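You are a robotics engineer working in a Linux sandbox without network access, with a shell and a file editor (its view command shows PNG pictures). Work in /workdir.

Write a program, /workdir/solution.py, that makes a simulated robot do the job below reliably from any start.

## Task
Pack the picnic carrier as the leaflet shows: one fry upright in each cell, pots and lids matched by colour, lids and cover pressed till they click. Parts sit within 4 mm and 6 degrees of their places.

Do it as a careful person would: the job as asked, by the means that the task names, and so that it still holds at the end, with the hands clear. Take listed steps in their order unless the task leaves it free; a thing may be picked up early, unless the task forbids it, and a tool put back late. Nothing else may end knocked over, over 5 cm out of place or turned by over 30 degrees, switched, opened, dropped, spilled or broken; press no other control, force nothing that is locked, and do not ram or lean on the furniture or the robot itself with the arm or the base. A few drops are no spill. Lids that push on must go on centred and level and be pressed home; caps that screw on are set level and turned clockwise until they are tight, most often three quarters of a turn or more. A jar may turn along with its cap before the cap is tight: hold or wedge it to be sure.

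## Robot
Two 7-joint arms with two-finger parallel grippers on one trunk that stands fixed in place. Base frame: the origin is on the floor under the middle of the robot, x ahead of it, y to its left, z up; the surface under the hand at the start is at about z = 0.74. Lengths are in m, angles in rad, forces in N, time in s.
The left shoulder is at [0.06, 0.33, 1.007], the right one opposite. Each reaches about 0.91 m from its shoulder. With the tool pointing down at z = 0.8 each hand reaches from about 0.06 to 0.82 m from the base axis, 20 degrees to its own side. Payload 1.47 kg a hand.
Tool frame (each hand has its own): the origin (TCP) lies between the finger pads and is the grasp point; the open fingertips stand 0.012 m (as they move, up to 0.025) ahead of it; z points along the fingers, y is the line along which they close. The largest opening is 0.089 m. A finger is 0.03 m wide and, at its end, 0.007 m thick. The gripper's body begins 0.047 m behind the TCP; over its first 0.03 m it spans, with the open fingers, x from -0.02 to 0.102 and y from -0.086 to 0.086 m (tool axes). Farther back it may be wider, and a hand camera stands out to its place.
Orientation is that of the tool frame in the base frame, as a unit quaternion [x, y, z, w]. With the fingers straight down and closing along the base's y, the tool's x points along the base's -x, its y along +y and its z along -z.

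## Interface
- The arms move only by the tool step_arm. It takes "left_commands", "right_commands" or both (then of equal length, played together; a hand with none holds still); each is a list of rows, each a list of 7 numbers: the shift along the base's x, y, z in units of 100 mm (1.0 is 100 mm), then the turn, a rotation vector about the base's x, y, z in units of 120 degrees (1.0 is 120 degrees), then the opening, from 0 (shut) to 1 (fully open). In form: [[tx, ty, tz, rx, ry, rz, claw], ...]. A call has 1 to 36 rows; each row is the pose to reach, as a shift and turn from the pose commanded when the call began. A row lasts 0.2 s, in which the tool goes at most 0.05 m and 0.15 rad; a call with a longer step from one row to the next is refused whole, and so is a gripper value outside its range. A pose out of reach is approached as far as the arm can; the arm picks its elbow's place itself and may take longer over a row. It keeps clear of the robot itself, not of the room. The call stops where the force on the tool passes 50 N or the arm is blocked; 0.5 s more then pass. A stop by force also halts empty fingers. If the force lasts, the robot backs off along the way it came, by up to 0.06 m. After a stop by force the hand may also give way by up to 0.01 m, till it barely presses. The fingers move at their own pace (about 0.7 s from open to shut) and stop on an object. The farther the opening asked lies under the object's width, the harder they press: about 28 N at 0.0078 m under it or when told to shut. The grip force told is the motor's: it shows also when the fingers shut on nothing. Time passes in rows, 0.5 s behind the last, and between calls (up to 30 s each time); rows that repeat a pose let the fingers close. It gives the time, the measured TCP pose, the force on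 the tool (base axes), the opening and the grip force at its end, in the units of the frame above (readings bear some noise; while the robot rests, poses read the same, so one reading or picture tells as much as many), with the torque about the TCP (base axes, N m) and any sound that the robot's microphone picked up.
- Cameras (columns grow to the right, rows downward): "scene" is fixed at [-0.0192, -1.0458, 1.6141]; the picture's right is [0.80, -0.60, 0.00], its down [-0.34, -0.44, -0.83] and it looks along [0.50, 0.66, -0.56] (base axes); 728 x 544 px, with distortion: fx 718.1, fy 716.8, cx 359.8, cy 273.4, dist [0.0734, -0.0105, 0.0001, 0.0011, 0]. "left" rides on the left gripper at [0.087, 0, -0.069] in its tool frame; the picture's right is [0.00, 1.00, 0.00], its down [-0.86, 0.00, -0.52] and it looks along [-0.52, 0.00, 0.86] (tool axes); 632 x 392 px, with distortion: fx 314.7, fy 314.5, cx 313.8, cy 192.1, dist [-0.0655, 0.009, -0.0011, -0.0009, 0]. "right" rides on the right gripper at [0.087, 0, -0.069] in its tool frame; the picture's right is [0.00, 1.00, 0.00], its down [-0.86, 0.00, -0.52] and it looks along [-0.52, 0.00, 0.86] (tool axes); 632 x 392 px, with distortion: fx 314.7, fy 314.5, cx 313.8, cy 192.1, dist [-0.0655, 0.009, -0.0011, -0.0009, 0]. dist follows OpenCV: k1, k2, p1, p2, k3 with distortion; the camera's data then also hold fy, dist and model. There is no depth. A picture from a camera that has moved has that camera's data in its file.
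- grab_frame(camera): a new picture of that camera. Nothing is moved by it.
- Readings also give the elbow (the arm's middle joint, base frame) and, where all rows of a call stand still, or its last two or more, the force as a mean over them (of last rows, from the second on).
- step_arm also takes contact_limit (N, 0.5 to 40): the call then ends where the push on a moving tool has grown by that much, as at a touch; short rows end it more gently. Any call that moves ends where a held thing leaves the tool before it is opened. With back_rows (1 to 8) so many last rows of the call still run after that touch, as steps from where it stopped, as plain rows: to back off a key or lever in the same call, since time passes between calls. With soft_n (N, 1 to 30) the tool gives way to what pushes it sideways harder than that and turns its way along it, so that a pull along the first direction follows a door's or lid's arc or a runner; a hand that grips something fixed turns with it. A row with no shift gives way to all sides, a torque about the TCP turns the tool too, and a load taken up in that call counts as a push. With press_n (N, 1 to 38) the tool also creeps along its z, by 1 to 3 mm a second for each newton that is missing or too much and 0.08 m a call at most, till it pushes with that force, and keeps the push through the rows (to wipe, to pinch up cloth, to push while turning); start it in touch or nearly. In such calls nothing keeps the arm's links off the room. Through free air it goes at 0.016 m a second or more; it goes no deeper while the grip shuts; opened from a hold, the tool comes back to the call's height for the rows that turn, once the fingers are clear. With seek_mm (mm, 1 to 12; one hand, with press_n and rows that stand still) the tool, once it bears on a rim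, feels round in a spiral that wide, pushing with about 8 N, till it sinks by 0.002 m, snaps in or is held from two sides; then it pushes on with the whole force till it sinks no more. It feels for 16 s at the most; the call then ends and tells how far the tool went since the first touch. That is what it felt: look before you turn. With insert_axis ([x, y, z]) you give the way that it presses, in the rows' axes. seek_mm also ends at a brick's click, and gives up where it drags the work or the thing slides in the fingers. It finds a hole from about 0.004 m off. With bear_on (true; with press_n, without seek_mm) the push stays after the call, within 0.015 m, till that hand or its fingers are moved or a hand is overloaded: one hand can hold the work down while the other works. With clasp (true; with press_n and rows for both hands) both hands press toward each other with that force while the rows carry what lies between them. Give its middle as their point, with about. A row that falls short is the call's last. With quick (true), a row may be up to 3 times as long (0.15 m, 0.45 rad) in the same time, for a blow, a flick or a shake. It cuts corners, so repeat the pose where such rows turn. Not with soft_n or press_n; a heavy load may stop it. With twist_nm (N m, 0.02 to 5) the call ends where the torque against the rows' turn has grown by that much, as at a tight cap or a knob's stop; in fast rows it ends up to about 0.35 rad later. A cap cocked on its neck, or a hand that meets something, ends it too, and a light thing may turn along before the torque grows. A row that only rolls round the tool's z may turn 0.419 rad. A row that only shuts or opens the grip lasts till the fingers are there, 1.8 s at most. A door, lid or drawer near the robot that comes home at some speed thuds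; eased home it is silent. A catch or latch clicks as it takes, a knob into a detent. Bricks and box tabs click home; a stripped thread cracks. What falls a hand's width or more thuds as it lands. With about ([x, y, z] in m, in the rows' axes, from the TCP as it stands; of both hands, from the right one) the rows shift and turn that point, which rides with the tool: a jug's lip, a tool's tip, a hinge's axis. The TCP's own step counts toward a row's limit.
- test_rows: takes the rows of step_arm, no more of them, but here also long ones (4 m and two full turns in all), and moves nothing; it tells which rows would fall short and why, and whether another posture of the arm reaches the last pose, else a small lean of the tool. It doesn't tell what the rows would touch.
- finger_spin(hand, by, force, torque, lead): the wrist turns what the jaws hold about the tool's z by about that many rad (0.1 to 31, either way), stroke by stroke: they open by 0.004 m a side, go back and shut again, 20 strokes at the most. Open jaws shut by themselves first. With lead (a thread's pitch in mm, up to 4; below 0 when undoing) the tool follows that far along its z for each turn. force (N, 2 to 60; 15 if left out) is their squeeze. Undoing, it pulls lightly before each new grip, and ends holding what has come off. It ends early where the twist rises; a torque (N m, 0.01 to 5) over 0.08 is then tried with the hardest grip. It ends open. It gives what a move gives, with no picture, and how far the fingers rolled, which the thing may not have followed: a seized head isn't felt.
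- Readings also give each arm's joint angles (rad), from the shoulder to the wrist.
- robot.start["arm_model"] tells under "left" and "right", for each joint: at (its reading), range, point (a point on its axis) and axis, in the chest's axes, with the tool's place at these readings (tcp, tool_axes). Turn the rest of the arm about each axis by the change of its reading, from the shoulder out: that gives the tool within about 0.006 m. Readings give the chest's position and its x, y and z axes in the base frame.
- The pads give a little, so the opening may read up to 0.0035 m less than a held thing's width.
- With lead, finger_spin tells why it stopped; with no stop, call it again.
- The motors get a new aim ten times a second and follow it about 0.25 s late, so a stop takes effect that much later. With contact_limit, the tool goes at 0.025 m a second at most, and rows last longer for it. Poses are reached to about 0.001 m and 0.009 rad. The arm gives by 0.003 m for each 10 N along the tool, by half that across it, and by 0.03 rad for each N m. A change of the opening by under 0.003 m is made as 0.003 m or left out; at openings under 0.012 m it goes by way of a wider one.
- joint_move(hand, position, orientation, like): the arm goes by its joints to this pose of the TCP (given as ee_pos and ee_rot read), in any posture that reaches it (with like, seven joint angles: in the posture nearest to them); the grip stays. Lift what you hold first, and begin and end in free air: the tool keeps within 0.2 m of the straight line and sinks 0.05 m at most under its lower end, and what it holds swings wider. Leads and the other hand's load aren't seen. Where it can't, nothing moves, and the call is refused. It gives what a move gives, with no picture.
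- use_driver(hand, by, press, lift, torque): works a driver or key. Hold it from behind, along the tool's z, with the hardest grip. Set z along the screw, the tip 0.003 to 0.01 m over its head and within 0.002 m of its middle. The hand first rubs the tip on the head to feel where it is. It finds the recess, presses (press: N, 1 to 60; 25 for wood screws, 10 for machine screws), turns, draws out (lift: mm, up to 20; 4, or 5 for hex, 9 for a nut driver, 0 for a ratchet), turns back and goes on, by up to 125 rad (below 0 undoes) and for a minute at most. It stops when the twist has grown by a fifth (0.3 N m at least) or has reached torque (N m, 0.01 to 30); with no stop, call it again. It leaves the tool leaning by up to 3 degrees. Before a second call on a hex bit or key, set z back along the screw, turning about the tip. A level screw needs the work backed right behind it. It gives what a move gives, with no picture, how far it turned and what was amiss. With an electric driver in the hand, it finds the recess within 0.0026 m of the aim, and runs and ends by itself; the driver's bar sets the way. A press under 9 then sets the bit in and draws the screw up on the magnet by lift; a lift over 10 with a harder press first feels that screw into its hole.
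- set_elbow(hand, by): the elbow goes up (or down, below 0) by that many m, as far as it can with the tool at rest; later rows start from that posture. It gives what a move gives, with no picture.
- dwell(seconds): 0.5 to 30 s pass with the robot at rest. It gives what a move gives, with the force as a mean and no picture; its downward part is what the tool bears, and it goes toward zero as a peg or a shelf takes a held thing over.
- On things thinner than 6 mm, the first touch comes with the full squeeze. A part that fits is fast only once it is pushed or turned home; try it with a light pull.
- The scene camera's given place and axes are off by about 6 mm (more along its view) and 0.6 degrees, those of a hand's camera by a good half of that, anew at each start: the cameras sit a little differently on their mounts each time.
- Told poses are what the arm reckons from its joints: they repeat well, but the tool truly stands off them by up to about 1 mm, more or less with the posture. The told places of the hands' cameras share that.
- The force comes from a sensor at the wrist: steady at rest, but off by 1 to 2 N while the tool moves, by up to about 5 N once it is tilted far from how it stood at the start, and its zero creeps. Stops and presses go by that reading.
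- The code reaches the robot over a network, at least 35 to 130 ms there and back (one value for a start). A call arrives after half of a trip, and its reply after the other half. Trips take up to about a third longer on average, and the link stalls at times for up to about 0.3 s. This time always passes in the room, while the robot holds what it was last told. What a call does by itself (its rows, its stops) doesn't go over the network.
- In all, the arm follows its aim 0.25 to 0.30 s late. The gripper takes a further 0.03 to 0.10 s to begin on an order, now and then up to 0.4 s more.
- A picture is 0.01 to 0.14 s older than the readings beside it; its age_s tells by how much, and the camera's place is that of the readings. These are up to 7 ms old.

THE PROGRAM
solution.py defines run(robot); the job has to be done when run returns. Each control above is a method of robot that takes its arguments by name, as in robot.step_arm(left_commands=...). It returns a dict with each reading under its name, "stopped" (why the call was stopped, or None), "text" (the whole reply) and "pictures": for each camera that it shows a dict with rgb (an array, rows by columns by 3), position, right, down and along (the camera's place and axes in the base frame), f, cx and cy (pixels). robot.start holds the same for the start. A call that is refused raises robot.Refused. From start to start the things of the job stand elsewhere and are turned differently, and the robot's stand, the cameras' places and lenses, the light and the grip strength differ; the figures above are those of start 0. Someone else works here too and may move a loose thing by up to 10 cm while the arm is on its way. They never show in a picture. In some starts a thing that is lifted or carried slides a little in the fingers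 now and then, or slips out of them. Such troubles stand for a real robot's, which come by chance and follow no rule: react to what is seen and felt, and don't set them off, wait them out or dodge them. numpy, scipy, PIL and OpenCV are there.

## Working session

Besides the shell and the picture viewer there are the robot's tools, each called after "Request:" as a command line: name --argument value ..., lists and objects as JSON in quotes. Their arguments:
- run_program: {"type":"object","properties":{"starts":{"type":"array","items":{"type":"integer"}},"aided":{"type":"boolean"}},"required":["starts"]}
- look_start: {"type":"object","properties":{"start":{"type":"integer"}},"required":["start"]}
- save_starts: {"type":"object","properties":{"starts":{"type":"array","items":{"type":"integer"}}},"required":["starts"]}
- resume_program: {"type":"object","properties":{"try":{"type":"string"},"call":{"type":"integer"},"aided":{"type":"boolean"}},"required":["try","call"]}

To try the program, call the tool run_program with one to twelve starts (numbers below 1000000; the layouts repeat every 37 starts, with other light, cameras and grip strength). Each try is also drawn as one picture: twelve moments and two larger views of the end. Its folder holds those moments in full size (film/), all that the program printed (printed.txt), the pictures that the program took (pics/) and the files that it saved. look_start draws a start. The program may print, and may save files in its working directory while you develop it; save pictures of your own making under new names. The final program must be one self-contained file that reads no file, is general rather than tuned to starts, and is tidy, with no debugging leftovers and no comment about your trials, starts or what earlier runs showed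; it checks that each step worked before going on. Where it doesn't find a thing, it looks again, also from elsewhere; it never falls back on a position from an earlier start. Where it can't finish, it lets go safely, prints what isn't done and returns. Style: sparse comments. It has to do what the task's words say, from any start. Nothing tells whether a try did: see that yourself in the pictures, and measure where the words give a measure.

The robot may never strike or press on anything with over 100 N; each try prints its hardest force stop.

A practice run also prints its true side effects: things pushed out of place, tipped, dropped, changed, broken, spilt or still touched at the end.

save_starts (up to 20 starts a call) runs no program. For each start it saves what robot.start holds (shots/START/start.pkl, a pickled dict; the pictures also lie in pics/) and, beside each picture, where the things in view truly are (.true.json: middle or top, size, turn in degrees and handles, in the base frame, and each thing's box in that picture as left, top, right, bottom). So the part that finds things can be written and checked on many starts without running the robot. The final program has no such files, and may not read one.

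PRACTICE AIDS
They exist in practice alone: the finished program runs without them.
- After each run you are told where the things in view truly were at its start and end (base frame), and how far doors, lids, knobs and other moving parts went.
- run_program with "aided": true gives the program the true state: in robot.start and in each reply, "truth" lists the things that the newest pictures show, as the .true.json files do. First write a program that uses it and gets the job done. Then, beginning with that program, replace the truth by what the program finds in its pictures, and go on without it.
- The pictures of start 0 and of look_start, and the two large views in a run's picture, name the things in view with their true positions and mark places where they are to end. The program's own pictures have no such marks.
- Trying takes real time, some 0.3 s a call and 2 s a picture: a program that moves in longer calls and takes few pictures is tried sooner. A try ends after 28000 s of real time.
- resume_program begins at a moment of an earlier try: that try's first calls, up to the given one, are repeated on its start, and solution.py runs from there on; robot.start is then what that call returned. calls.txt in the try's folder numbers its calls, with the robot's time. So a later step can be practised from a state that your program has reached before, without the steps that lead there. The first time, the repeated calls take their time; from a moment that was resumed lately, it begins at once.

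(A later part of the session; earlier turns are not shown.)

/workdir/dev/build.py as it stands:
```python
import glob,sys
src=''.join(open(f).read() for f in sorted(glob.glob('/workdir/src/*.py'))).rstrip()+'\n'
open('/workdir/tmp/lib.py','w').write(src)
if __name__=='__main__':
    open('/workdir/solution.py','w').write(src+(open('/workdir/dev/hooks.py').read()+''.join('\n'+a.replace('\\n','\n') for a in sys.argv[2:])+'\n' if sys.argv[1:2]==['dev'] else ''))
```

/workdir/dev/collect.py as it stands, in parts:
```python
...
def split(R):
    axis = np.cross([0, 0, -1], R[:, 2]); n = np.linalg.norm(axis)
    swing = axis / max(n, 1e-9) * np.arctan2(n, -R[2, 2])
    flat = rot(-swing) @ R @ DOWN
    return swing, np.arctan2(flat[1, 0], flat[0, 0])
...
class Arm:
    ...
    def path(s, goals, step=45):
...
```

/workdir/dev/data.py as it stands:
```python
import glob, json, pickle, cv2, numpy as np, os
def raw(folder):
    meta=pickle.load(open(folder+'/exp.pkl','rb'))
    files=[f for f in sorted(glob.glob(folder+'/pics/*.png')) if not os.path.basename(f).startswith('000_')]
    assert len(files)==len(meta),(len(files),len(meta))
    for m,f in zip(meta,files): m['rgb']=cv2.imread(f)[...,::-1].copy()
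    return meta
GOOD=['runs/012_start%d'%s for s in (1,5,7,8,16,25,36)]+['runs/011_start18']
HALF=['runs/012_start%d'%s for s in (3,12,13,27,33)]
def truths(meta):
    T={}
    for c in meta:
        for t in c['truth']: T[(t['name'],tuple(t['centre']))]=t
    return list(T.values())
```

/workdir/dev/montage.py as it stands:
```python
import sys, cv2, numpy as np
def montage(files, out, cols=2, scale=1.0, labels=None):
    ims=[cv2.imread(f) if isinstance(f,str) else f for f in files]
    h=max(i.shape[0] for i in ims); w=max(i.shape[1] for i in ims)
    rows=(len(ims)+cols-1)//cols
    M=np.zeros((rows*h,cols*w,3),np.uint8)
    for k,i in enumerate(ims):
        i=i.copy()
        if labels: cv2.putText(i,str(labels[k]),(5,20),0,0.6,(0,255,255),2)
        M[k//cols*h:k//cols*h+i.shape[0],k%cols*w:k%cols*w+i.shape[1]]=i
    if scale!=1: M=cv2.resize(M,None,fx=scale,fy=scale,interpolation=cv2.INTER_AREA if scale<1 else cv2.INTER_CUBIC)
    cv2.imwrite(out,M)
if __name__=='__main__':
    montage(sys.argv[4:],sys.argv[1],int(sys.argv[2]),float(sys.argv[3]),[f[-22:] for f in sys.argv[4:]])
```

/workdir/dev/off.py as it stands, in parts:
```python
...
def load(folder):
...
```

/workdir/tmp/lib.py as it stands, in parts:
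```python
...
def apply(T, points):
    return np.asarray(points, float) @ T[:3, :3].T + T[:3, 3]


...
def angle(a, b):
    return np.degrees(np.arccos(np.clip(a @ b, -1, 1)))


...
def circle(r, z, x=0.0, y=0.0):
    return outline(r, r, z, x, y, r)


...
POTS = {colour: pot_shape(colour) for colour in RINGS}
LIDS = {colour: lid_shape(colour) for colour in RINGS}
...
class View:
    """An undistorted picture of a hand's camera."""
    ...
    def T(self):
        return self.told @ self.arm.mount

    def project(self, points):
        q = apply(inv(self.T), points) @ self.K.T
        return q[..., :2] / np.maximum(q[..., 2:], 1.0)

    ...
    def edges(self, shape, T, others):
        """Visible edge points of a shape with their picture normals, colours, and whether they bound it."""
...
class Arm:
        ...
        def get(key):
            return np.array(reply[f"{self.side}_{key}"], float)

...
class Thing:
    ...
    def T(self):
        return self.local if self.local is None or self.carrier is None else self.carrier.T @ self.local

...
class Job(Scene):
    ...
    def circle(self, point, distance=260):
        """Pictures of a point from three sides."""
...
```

```bash
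cd /workdir && cat dev/off.py && ls runs/013_start1/pics | sed -n '7,14p;100,104p' && python - <<'E'
import pickle
D=pickle.load(open('/workdir/runs/013_start1/dev.pkl','rb'))
print(len(D['meta']),[m['n'] for m in D['meta']][:30])
E
grep -c grab runs/013_start1/calls.txt
```

```text
import sys,time; sys.path[:0]=['/workdir/dev','/workdir/tmp']
import build
from lib import *
from data import *
from montage import montage
class FakeArm(Arm):
    def __init__(s,side):
        s.side=side; s.mount=np.eye(4); s.grey=None; s.sign=1 if side=='left' else -1; s.shoulder=np.array([60.,330*s.sign,1007]); s.T=tool(330,400*s.sign,1060,0); s.floor=TABLE; s.load=None; s.width=s.wish=SPAN; s.joints=np.zeros(7)
def load(folder):
    M=raw(folder); arms={k:FakeArm(k) for k in('left','right')}; V=[]
    for c in M:
        if folder in HALF and c['side']=='left': continue
        a=arms[c['side']]; a.T=c['T']; a.camera=inv(c['T'])@camera_pose(c); a.width=c['opening']; v=View(c,a); v.tag=c['tag']; V.append(v)
    for a in arms.values():
        vs=[v for v in V if v.arm is a and v.tag=='survey']
        if vs: a.grey=table_grey(vs)
    return V,arms,truths(M)
def show(T): return '(%.1f %.1f %.1f yaw %.1f tilt %.1f)'%(*T[:3,3],np.degrees(np.arctan2(T[1,0],T[0,0])),angle(T[:3,2],np.array([0,0,1.])))
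def draw(v,things,others=(),crop=True,size=300):
    uv=np.vstack([np.zeros((0,2))]+[v.project(v.edges(s,T,others)[0]) for s,T in things])
    if crop:
        al=np.vstack([v.project(apply(T,s.corners)) for s,T in things]); c=(al.max(0)+al.min(0))/2; h=np.ptp(al,axis=0).max()/2*1.15+6; k=size/(2*h); o=c-h; W=H=size
    else: k=size/632; o=np.zeros(2); W,H=size,int(392*k)
    im=cv2.warpAffine(v.rgb[...,::-1].copy(),np.array([[k,0,-o[0]*k],[0,k,-o[1]*k]]),(W,H),flags=cv2.INTER_CUBIC); im=np.clip(im*1.2,0,255).astype(np.uint8)
    for p in (uv-o)*k: cv2.circle(im,tuple((p*16).astype(int).tolist()),16,(255,0,255),-1,cv2.LINE_AA,4)
    return im
import pickle
def loadcal(f):
    V,arms,TR=load(f); m,B=pickle.load(open('/workdir/tmp/cal.pkl','rb'))[f]
    for k,a in arms.items(): a.mount=m[k]
    return V,arms,TR,B
008_left.json
008_left.png
011_left.json
011_left.png
013_left.json
013_left.png
015_left.json
015_left.png
1099_left.png
1101_left.json
1101_left.png
1103_left.json
1103_left.png
378 [6, 8, 10, 12, 15, 17, 19, 21, 25, 27, 29, 31, 35, 37, 39, 41, 44, 54, 58, 66, 70, 81, 85, 93, 96, 106, 110, 115, 123, 126]
378
```

```bash
cd /workdir && cat > dev/rl.py <<'E'
"""offline loader of a dev run: R=Run(folder); R.view(n); R.fits"""
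import sys,glob,json,pickle,os; sys.path[:0]=['/workdir/dev','/workdir/tmp']
import build
from lib import *
import lib
from montage import montage
np.set_printoptions(suppress=True,precision=1,linewidth=200)
def shape_of(name):
    return getattr(lib,name) if hasattr(lib,name) else POTS[name[:-3]] if name.endswith('pot') else LIDS[name[:-3]]
class A: pass
class Run:
    def __init__(s,folder):
        s.folder=folder if os.path.exists(folder) else sorted(glob.glob('/workdir/runs/'+folder+'*'))[0]
        s.D=pickle.load(open(s.folder+'/dev.pkl','rb')); s.fits=s.D['fits']
        files=sorted((f for f in glob.glob(s.folder+'/pics/*.png') if not os.path.basename(f).startswith('000_') and 'scene' not in f),key=lambda f:int(os.path.basename(f).split('_')[0]))
        s.meta={m['n']:dict(m,file=f) for m,f in zip(s.D['meta'],files[-len(s.D['meta']):])}; s.cache={}
    def view(s,n):
        if n not in s.cache:
            m=s.meta[n]; p=json.load(open(m['file'][:-3]+'json')); p['rgb']=cv2.imread(m['file'])[...,::-1].copy()
            a=A(); a.mount=s.D['mounts'][m['side']]; a.grey=s.D['grey'][m['side']]; a.width=m['opening']; a.T=m['tool']; a.camera=inv(m['tool'])@m['told']; a.side=m['side']
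            v=View(p,a); v.told=m['told']; v.tool=m['tool']; v.n=n; s.cache[n]=v
        return s.cache[n]
    def things(s,n): return [(shape_of(sh),T) for _,sh,T in s.meta[n]['things'] if T is not None]
def show(T): return '(%.1f %.1f %.1f yaw %.1f tilt %.1f)'%(*T[:3,3],np.degrees(np.arctan2(T[1,0],T[0,0])),angle(T[:3,2],np.array([0,0,1.])))
def draw(v,things=(),others=(),crop=False,size=632,gain=1.2,text=''):
    uv=np.vstack([np.zeros((0,2))]+[v.project(v.edges(s,T,[o for o in others if o[1] is not T])[0]) for s,T in things])
    if crop:
        al=np.vstack([v.project(apply(T,s.corners)) for s,T in things]); c=(al.max(0)+al.min(0))/2; h=np.ptp(al,axis=0).max()/2*1.15+6; k=size/(2*h); o=c-h; W=H=size
    else: k=size/632; o=np.zeros(2); W,H=size,int(392*k)
    im=cv2.warpAffine(v.rgb[...,::-1].copy(),np.array([[k,0,-o[0]*k],[0,k,-o[1]*k]]),(W,H),flags=cv2.INTER_CUBIC); im=np.clip(im*gain,0,255).astype(np.uint8)
    for p in (uv-o)*k: cv2.circle(im,tuple((p*16).astype(int).tolist()),14,(255,0,255),-1,cv2.LINE_AA,4)
    cv2.putText(im,text or str(v.n),(4,14),0,0.5,(0,0,255),1,cv2.LINE_AA)
    return im
if __name__=='__main__':
    # rl.py RUN cols size n[:fit] ...   n:f draws the fits made on that picture, n:a all things
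    R=Run(sys.argv[1]); ims=[]
    for a in sys.argv[4:]:
        n,*k=a.split(':'); n=min(R.meta,key=lambda m:abs(m-int(n))); v=R.view(n)
        if k==['a']: th=R.things(n); ims.append(draw(v,th,th,size=int(sys.argv[3])))
        elif k:
            F=[f for f in R.fits if n in f['views'] and (k[0]=='f' or k[0] in f['shape'] or k[0] in f['who'])]
            F=list({f['shape']:f for f in F}.values())
            im=draw(v,size=int(sys.argv[3]))
            for f in F:
                uv=v.project(v.edges(shape_of(f['shape']),f['U'],[(shape_of(s),T) for s,T in f['others']])[0])*int(sys.argv[3])/632
                for p in uv: cv2.circle(im,tuple((p*16).astype(int).tolist()),14,(255,0,255),-1,cv2.LINE_AA,4)
            ims.append(im)
        else: ims.append(draw(v,size=int(sys.argv[3])))
    c=int(sys.argv[2]); ims+=[ims[0]*0]*(-len(ims)%c)
    cv2.imwrite('/workdir/tmp/o.png',np.vstack([np.hstack(ims[i:i+c]) for i in range(0,len(ims),c)]))
E
python dev/rl.py 013 3 560 54 137 143 341:grip 496:f 500 578:grip 582 604
```

```text
(no output)
```

View /workdir/tmp/o.png

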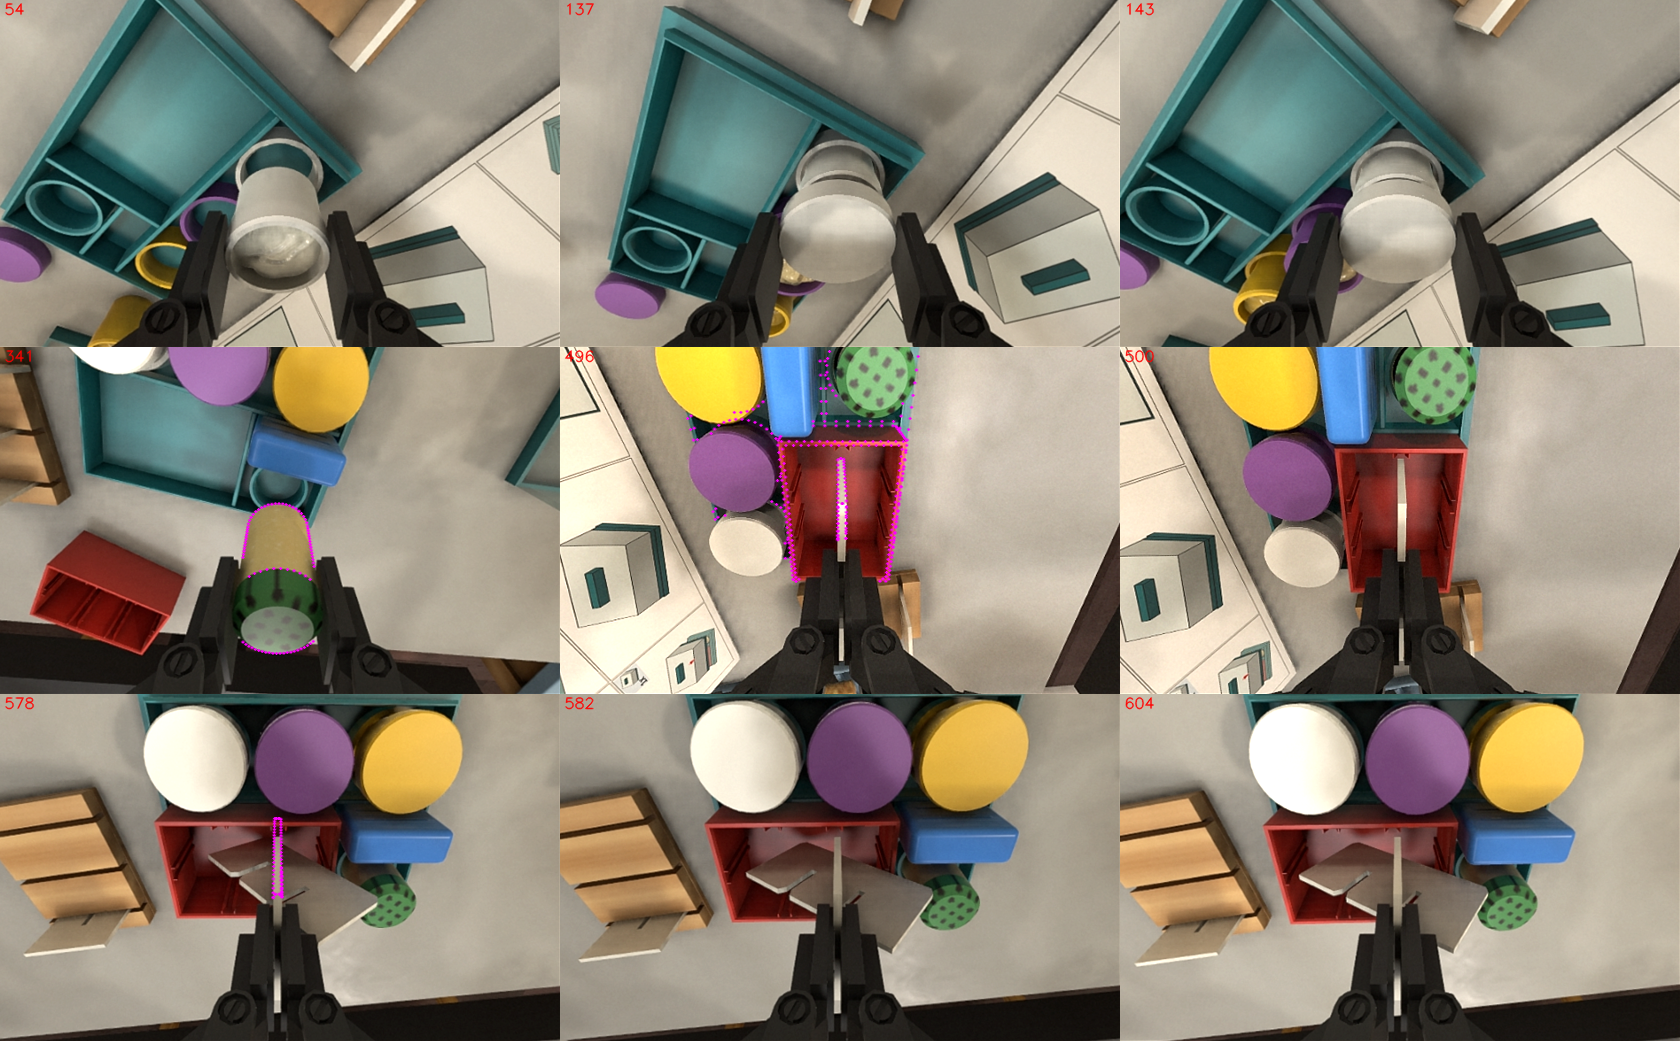

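```bash
cd /workdir && grep -v "    step" runs/013_start1/log.txt | awk -F'[][ ]' '$2>=716' | grep  "took\|TROUBLE\|PACK\|check_grip\|descend short [1-9]" | cut -c1-120 | sed 's/   */ /g' | uniq -f2 | head -60; python - <<'E'
import pickle,json,glob
for k in (0,1,2,3):
    for f in glob.glob(f'/workdir/shots/{k}/pics/*.true.json')[:]:
        d=json.load(open(f)); d=d if isinstance(d,list) else d.get('things',d)
        r=[(t['name'],t['size']) for t in d if 'fry' in t['name']]
        if r: print(k,r); break
E
```

```text
[716 1368s] TROUBLE no grip on the short divider
[716 1368s] PACKED short divider False 74.2s
[716 1368s] PACK fry (524.4 335.0 765.3 yaw 102.1 tilt 90.0)
[726 1381s] took w 16.6 q [ 2.6 -1.1 -2.3 1.2 -0.6 1.7 0.5] 12.4s
[730 1388s] check_grip FRY q 0.59 d [-0.9 -0.3 -0.9] r [-0.7 1.9 0. ] err [-1.9 0.1 2.6]
[730 1388s] check_grip FRY q 0.53 d [ 5.3 -0.2 1.7] r [-0.1 13.9 -0. ] err [ 3.4 -0.8 6.7]
[732 1395s] TROUBLE the left arm did not get there: 
[733 1401s] descend short 104.9 5.5s
[756 1435s] took w 19.5 q [ 2.9 -1.2 -2. 1.4 -0.3 1.3 1.6] 16.4s
[761 1443s] check_grip FRY q 0.44 d [-4. 0.1 2.7] r [ 0.1 -5. 0.3] 
[761 1444s] check_grip FRY q 0.45 d [-4.6 0. 8.4] r [ 0. -0. 0.1] 
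[764 1451s] TROUBLE the left arm did not get there: 
[765 1456s] descend short 99.2 4.1s
[782 1482s] TROUBLE the fry is not where it was
[814 1535s] TROUBLE the grip on the fry missed
[823 1545s] TROUBLE the left arm did not get there: 
[825 1546s] PACKED fry False 178.3s
[825 1546s] PACK fry (530.2 299.5 763.9 yaw 95.3 tilt 90.0)
[836 1559s] took w 20.5 q [ 2.5 -1.7 -1.4 1.2 -1.4 2.1 0.7] 12.7s
[839 1566s] check_grip FRY q 0.26 d [ 4.2 -0.2 4.1] r [-0.1 4.8 -0.7] err [1.4 0.3 0.9]
[839 1566s] check_grip FRY q 0.45 d [-1.6 0.1 1.4] r [-0.1 12.6 0.1] err [-3.9 0.8 -2.8]
[841 1572s] TROUBLE the left arm did not get there: 
[842 1577s] descend short 98.9 4.6s
[863 1604s] took w 19.8 q [-1. -0.9 1.8 2.4 0.6 0.9 -1.4] 10.2s
[867 1612s] check_grip FRY q 0.51 d [-0.1 -0.4 4.3] r [ 0.1 3.4 -0. ] err [ 2.5 -2.9 -4.8]
[867 1612s] check_grip FRY q 0.60 d [ 1.4 -0.2 10.7] r [ 0.1 12.4 -0.6] err [ 8.7 -4.1 -6.7]
[874 1631s] TROUBLE the base is not to be seen
[876 1638s] descend short 66.5 7.7s
[900 1672s] took w 20.5 q [-1.3 -1.1 2.3 2.4 0.5 -0.7 0.8] 16.9s
[904 1679s] check_grip FRY q 0.64 d [-3.3 -0.3 4.4] r [ 0.2 -5.4 -0.5] err [-4.2 -2. -1. ]
[910 1696s] TROUBLE the base is not to be seen
[912 1704s] descend short 78.2 8.0s
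[939 1753s] TROUBLE the grip on the fry missed
[945 1757s] TROUBLE no grip on the fry
[945 1760s] PACKED fry False 213.5s
[945 1760s] PACK fry (540.4 243.2 761.1 yaw 101.5 tilt 90.0)
[956 1774s] took w 19.2 q [ 2.6 -1.5 -1.6 1.2 -1.1 1.9 0.8] 13.6s
[960 1780s] check_grip FRY q 0.49 d [-1.2 -0.5 -1.2] r [-0.3 1.9 0.5] err [-0.2 1.7 -1.1]
[960 1780s] check_grip FRY q 0.52 d [-2.4 -0.2 0.2] r [0.2 1.3 0.2] err [ 0.3 1.3 -2.8]
[962 1786s] TROUBLE the left arm did not get there: 
[964 1792s] descend short 71.4 6.1s
[994 1835s] TROUBLE no grip on the fry
[994 1841s] PACKED fry False 81.4s
[994 1841s] PACK fry (630.0 360.2 764.2 yaw 97.4 tilt 90.0)
[1004 1854s] took w 19.5 q [ 1.6 -1.7 -1.9 2.4 -2.9 1. 1.4] 12.8s
[1007 1860s] TROUBLE the left arm did not get there: 
[1008 1863s] descend short 129.8 3.1s
[1021 1886s] TROUBLE the fry is not where it was
[1058 1938s] TROUBLE the grip on the fry missed
[1106 1978s] PACKED fry False 136.8s
[1106 1978s] PACK fry (639.5 303.8 762.7 yaw 103.5 tilt 90.0)
[1118 1990s] took w 19.8 q [ 1.1 1.1 -1.2 2.2 -0.8 -0.7 1.7] 11.8s
[1123 1998s] check_grip FRY q 0.60 d [-2.7 0.6 0. ] r [-0.6 8. 0.6] err [1.4 2.6 0.9]
[1129 2013s] TROUBLE the base is not to be seen
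[1131 2020s] descend short 41.1 7.0s
[1146 2049s] TROUBLE no grip on the fry
[1146 2052s] PACKED fry False 73.9s
[1146 2052s] PACK fry (645.7 266.6 763.2 yaw 99.4 tilt 90.0)
[1159 2069s] took w 19.2 q [ 0.5 1.5 1.1 0.9 -2.3 1.1 1.7] 16.8s
[1162 2074s] check_grip FRY q 0.39 d [ 1.4 -0.1 -2.2] r [ 0.2 1.8 -0.3] err [-1.5 -3.9 3.1]
0 [('fry holder', [0.102, 0.069, 0.05]), ('zucchini fry', [0.021, 0.019, 0.076]), ('zucchini fry', [0.021, 0.019, 0.076]), ('zucchini fry', [0.021, 0.019, 0.076]), ('zucchini fry', [0.021, 0.019, 0.076]), ('zucchini fry', [0.021, 0.019, 0.076]), ('zucchini fry', [0.021, 0.019, 0.076])]
1 [('fry holder', [0.102, 0.069, 0.05]), ('zucchini fry', [0.021, 0.019, 0.076]), ('zucchini fry', [0.021, 0.019, 0.076]), ('zucchini fry', [0.021, 0.019, 0.076]), ('zucchini fry', [0.021, 0.019, 0.076]), ('zucchini fry', [0.021, 0.019, 0.076]), ('zucchini fry', [0.021, 0.019, 0.076])]
2 [('fry holder', [0.102, 0.069, 0.05]), ('zucchini fry', [0.021, 0.019, 0.076]), ('zucchini fry', [0.021, 0.019, 0.076]), ('zucchini fry', [0.021, 0.019, 0.076]), ('zucchini fry', [0.021, 0.019, 0.076]), ('zucchini fry', [0.021, 0.019, 0.076]), ('zucchini fry', [0.021, 0.019, 0.076])]
3 [('fry holder', [0.102, 0.069, 0.05]), ('zucchini fry', [0.021, 0.019, 0.076]), ('zucchini fry', [0.021, 0.019, 0.076]), ('zucchini fry', [0.021, 0.019, 0.076]), ('zucchini fry', [0.021, 0.019, 0.076]), ('zucchini fry', [0.021, 0.019, 0.076]), ('zucchini fry', [0.021, 0.019, 0.076])]
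```

```bash
cd /workdir && awk -F'[][ ]' '$2>=716 && $2<=745' runs/013_start1/log.txt | grep "    step" | cut -c1-190; python dev/rl.py 013 3 560 719:FRY 730:f 735:f 760:f 780:f 800:f
```

```text
[718 1372s]     step left 20 [614.1 353.4 847.2] F [-0.1, 0.1, -1.1] w 0.0349 0.1 q [ 2.6 -1.1 -2.2  1.  -0.6  1.8  0.5]  []
[721 1376s]     step left 5 [600.7 349.  815.6] F [-0.3, 0.6, -0.3] w 0.0349 0.1 q [ 2.6 -1.1 -2.2  1.2 -0.6  1.7  0.5]  []
[722 1376s]     step left 3 [603.5 350.2 815.5] F [-0.2, 0.3, -0.3] w 0.0349 0.1 q [ 2.6 -1.1 -2.2  1.1 -0.6  1.7  0.5]  []
[723 1377s]     step left 3 [602.6 349.2 815.8] F [-0.5, 0.2, -0.8] w 0.0349 0.1 q [ 2.6 -1.1 -2.2  1.2 -0.6  1.7  0.5]  []
[724 1378s]     step left 8 [603.3 349.6 795.5] F [0.0, 0.1, -0.6] w 0.0349 0.0 q [ 2.6 -1.1 -2.3  1.2 -0.6  1.7  0.5]  []
[725 1379s]     step left 7 [603.2 350.2 787.5] F [-0.1, 0.3, -0.8] w 0.0349 0.1 q [ 2.6 -1.1 -2.3  1.2 -0.6  1.7  0.5]  []
[726 1381s]     step left 2 [603.5 350.  787.3] F [-0.1, 0.2, -0.1] w 0.0166 27.9 q [ 2.6 -1.1 -2.3  1.2 -0.6  1.7  0.5]  []
[727 1382s]     step left 4 [603.  350.1 801.4] F [-0.3, 0.4, -0.9] w 0.0166 28.1 q [ 2.6 -1.1 -2.2  1.2 -0.6  1.7  0.5]  []
[728 1383s]     step left 4 [603.  350.  818.5] F [-0.4, 0.5, -1.0] w 0.0166 28.1 q [ 2.6 -1.1 -2.2  1.2 -0.6  1.7  0.5]  []
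[729 1387s]     step left 24 [512.9 -29.6 888. ] F [-0.1, 0.4, -0.6] w 0.0166 27.7 q [ 2.9 -0.5 -2.   2.3 -2.1  1.   2.2]  []
[731 1394s]     step left 22 [483.6 -97.4 953.9] F [0.0, 0.3, -1.0] w 0.0166 27.8 q [ 3.  -0.8 -1.7  1.7 -1.1  1.3 -0.4]  []
[732 1395s]     step left 10 [ 480.5 -108.   966.4] F [-0.1, 0.4, -0.8] w 0.0166 28.0 q [ 3.1 -1.  -1.6  1.5 -1.1  1.6 -0.8]  ['left hand out of reach, approached as far as the arm can: row 
[733 1401s]     step left 22 [ 480.5 -107.8  871.3] F [-0.3, -0.1, -0.4] w 0.0163 28.2 q [ 3.  -1.1 -1.7  1.6 -1.2  1.4 -0.7] stopped in row 22 (left hand): the force on the tool changed by 
[734 1402s]     step left 2 [ 480.6 -108.   871.5] F [-0.3, 0.2, -0.1] w 0.0259 0.0 q [ 3.  -1.1 -1.7  1.6 -1.2  1.4 -0.7]  []
[735 1403s]     step left 5 [ 480.1 -107.7  901.7] F [-0.1, 0.5, -0.8] w 0.0259 0.0 q [ 3.  -1.1 -1.7  1.6 -1.2  1.4 -0.7]  []
[736 1404s]     step left 5 [ 480.1 -107.7  901.6] F [-0.1, 0.3, -0.5] w 0.0259 0.1 q [ 3.  -1.1 -1.7  1.6 -1.2  1.4 -0.7]  []
[737 1407s]     step left 22 [ 363.7  286.6 1024.1] F [-0.1, 0.1, -0.7] w 0.0259 0.0 q [ 1.5 -1.2 -0.8  2.4 -0.8  1.7  0.5]  []
[738 1408s]     step left 9 [ 329.8  400.2 1060. ] F [-0.2, -0.1, -0.4] w 0.0259 0.1 q [ 1.2 -1.2 -0.7  2.3 -0.7  1.9  0.6]  []
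[739 1410s]     step right 20 [ 520.1 -151.8  947.1] F [0.3, -0.4, 0.7] w 0.0128 0.0 q [ 0.2  0.1  0.2  2.  -0.   1.1  1.6]  []
[741 1412s]     step right 20 [547.5 -64.5 952.4] F [0.2, -0.2, 0.6] w 0.0128 0.1 q [ 0.2  0.2  0.4  1.8 -0.1  1.   0.1]  []
[743 1415s]     step right 20 [459.5 -32.  947.4] F [0.5, -0.3, 0.8] w 0.0128 0.1 q [ 0.1  0.1  0.6  2.  -0.1  1.1 -1.5]  []
```

View /workdir/tmp/o.png

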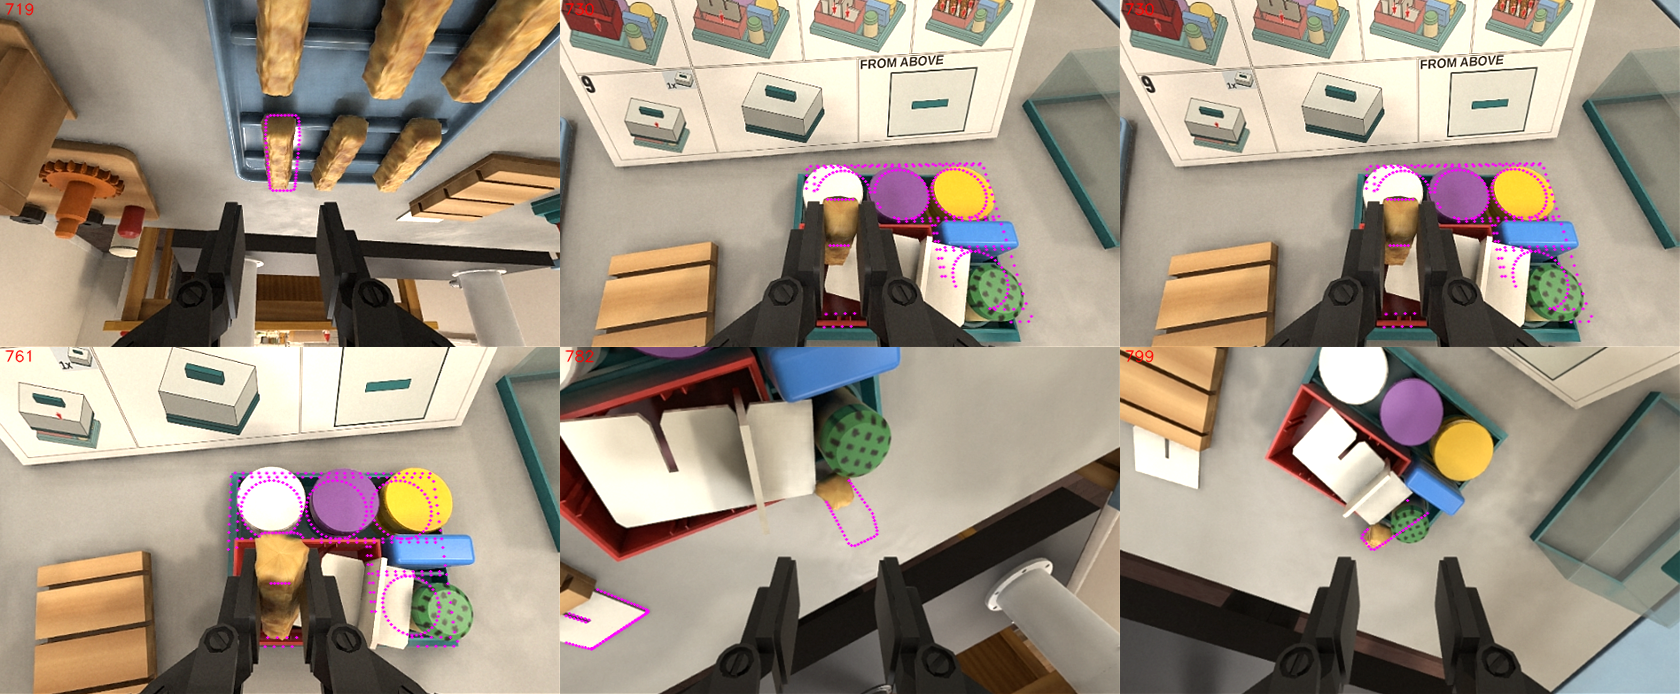

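```bash
cd /workdir
python - <<'E'
import pickle,numpy as np
S=pickle.load(open('/workdir/shots/1/start.pkl','rb'))
m=S['arm_model']; print(m.keys()); 
for k,v in m['left'].items(): print(k,v)
print([k for k in S])
E
grep -n "joint_move" -r dev/*.py tmp/*.py runs/*/solution.py | head
```

```text
dict_keys(['left', 'right'])
at [1.27706, -0.3934, -0.72396, 2.01533, -0.25901, 1.43274, -2.5117]
range [[-3.05433, 3.05433], [-2.02458, 2.05949], [-3.05433, 3.05433], [-0.05236, 3.15905], [-3.05433, 3.05433], [-1.65806, 3.10669], [-3.05433, 3.05433]]
point [[0.06, 0.33, 0.0], [0.06, 0.33, 0.0], [0.0275, 0.4375, 0.2706], [0.0713, 0.4128, 0.2857], [0.3657, 0.2232, 0.3126], [0.3657, 0.2232, 0.3126], [0.4271, 0.1785, 0.2156]]
axis [[0.0, 0.0, -1.0], [0.9572, 0.2895, 0.0], [0.111, -0.3669, -0.9236], [0.54, 0.8025, -0.2539], [-0.8009, 0.5826, 0.138], [0.5882, 0.8087, -0.0002], [0.0004, 0.0, 1.0]]
slides [False, False, False, False, False, False, False]
tcp [0.427, 0.1785, 0.0658]
tool_axes [[-1.0, -0.001, 0.0004], [-0.001, 1.0, 0.0], [-0.0004, 0.0, -1.0]]
['stopped', 'text', 'clock', 'left_ee_pos', 'left_ee_rot', 'left_wrist_force', 'left_wrist_torque', 'left_opening', 'left_gripper_force', 'left_joint angles', 'left_elbow', 'right_ee_pos', 'right_ee_rot', 'right_wrist_force', 'right_wrist_torque', 'right_opening', 'right_gripper_force', 'right_joint angles', 'right_elbow', 'chest position', 'chest axes', 'pictures', 'arm_model']
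```

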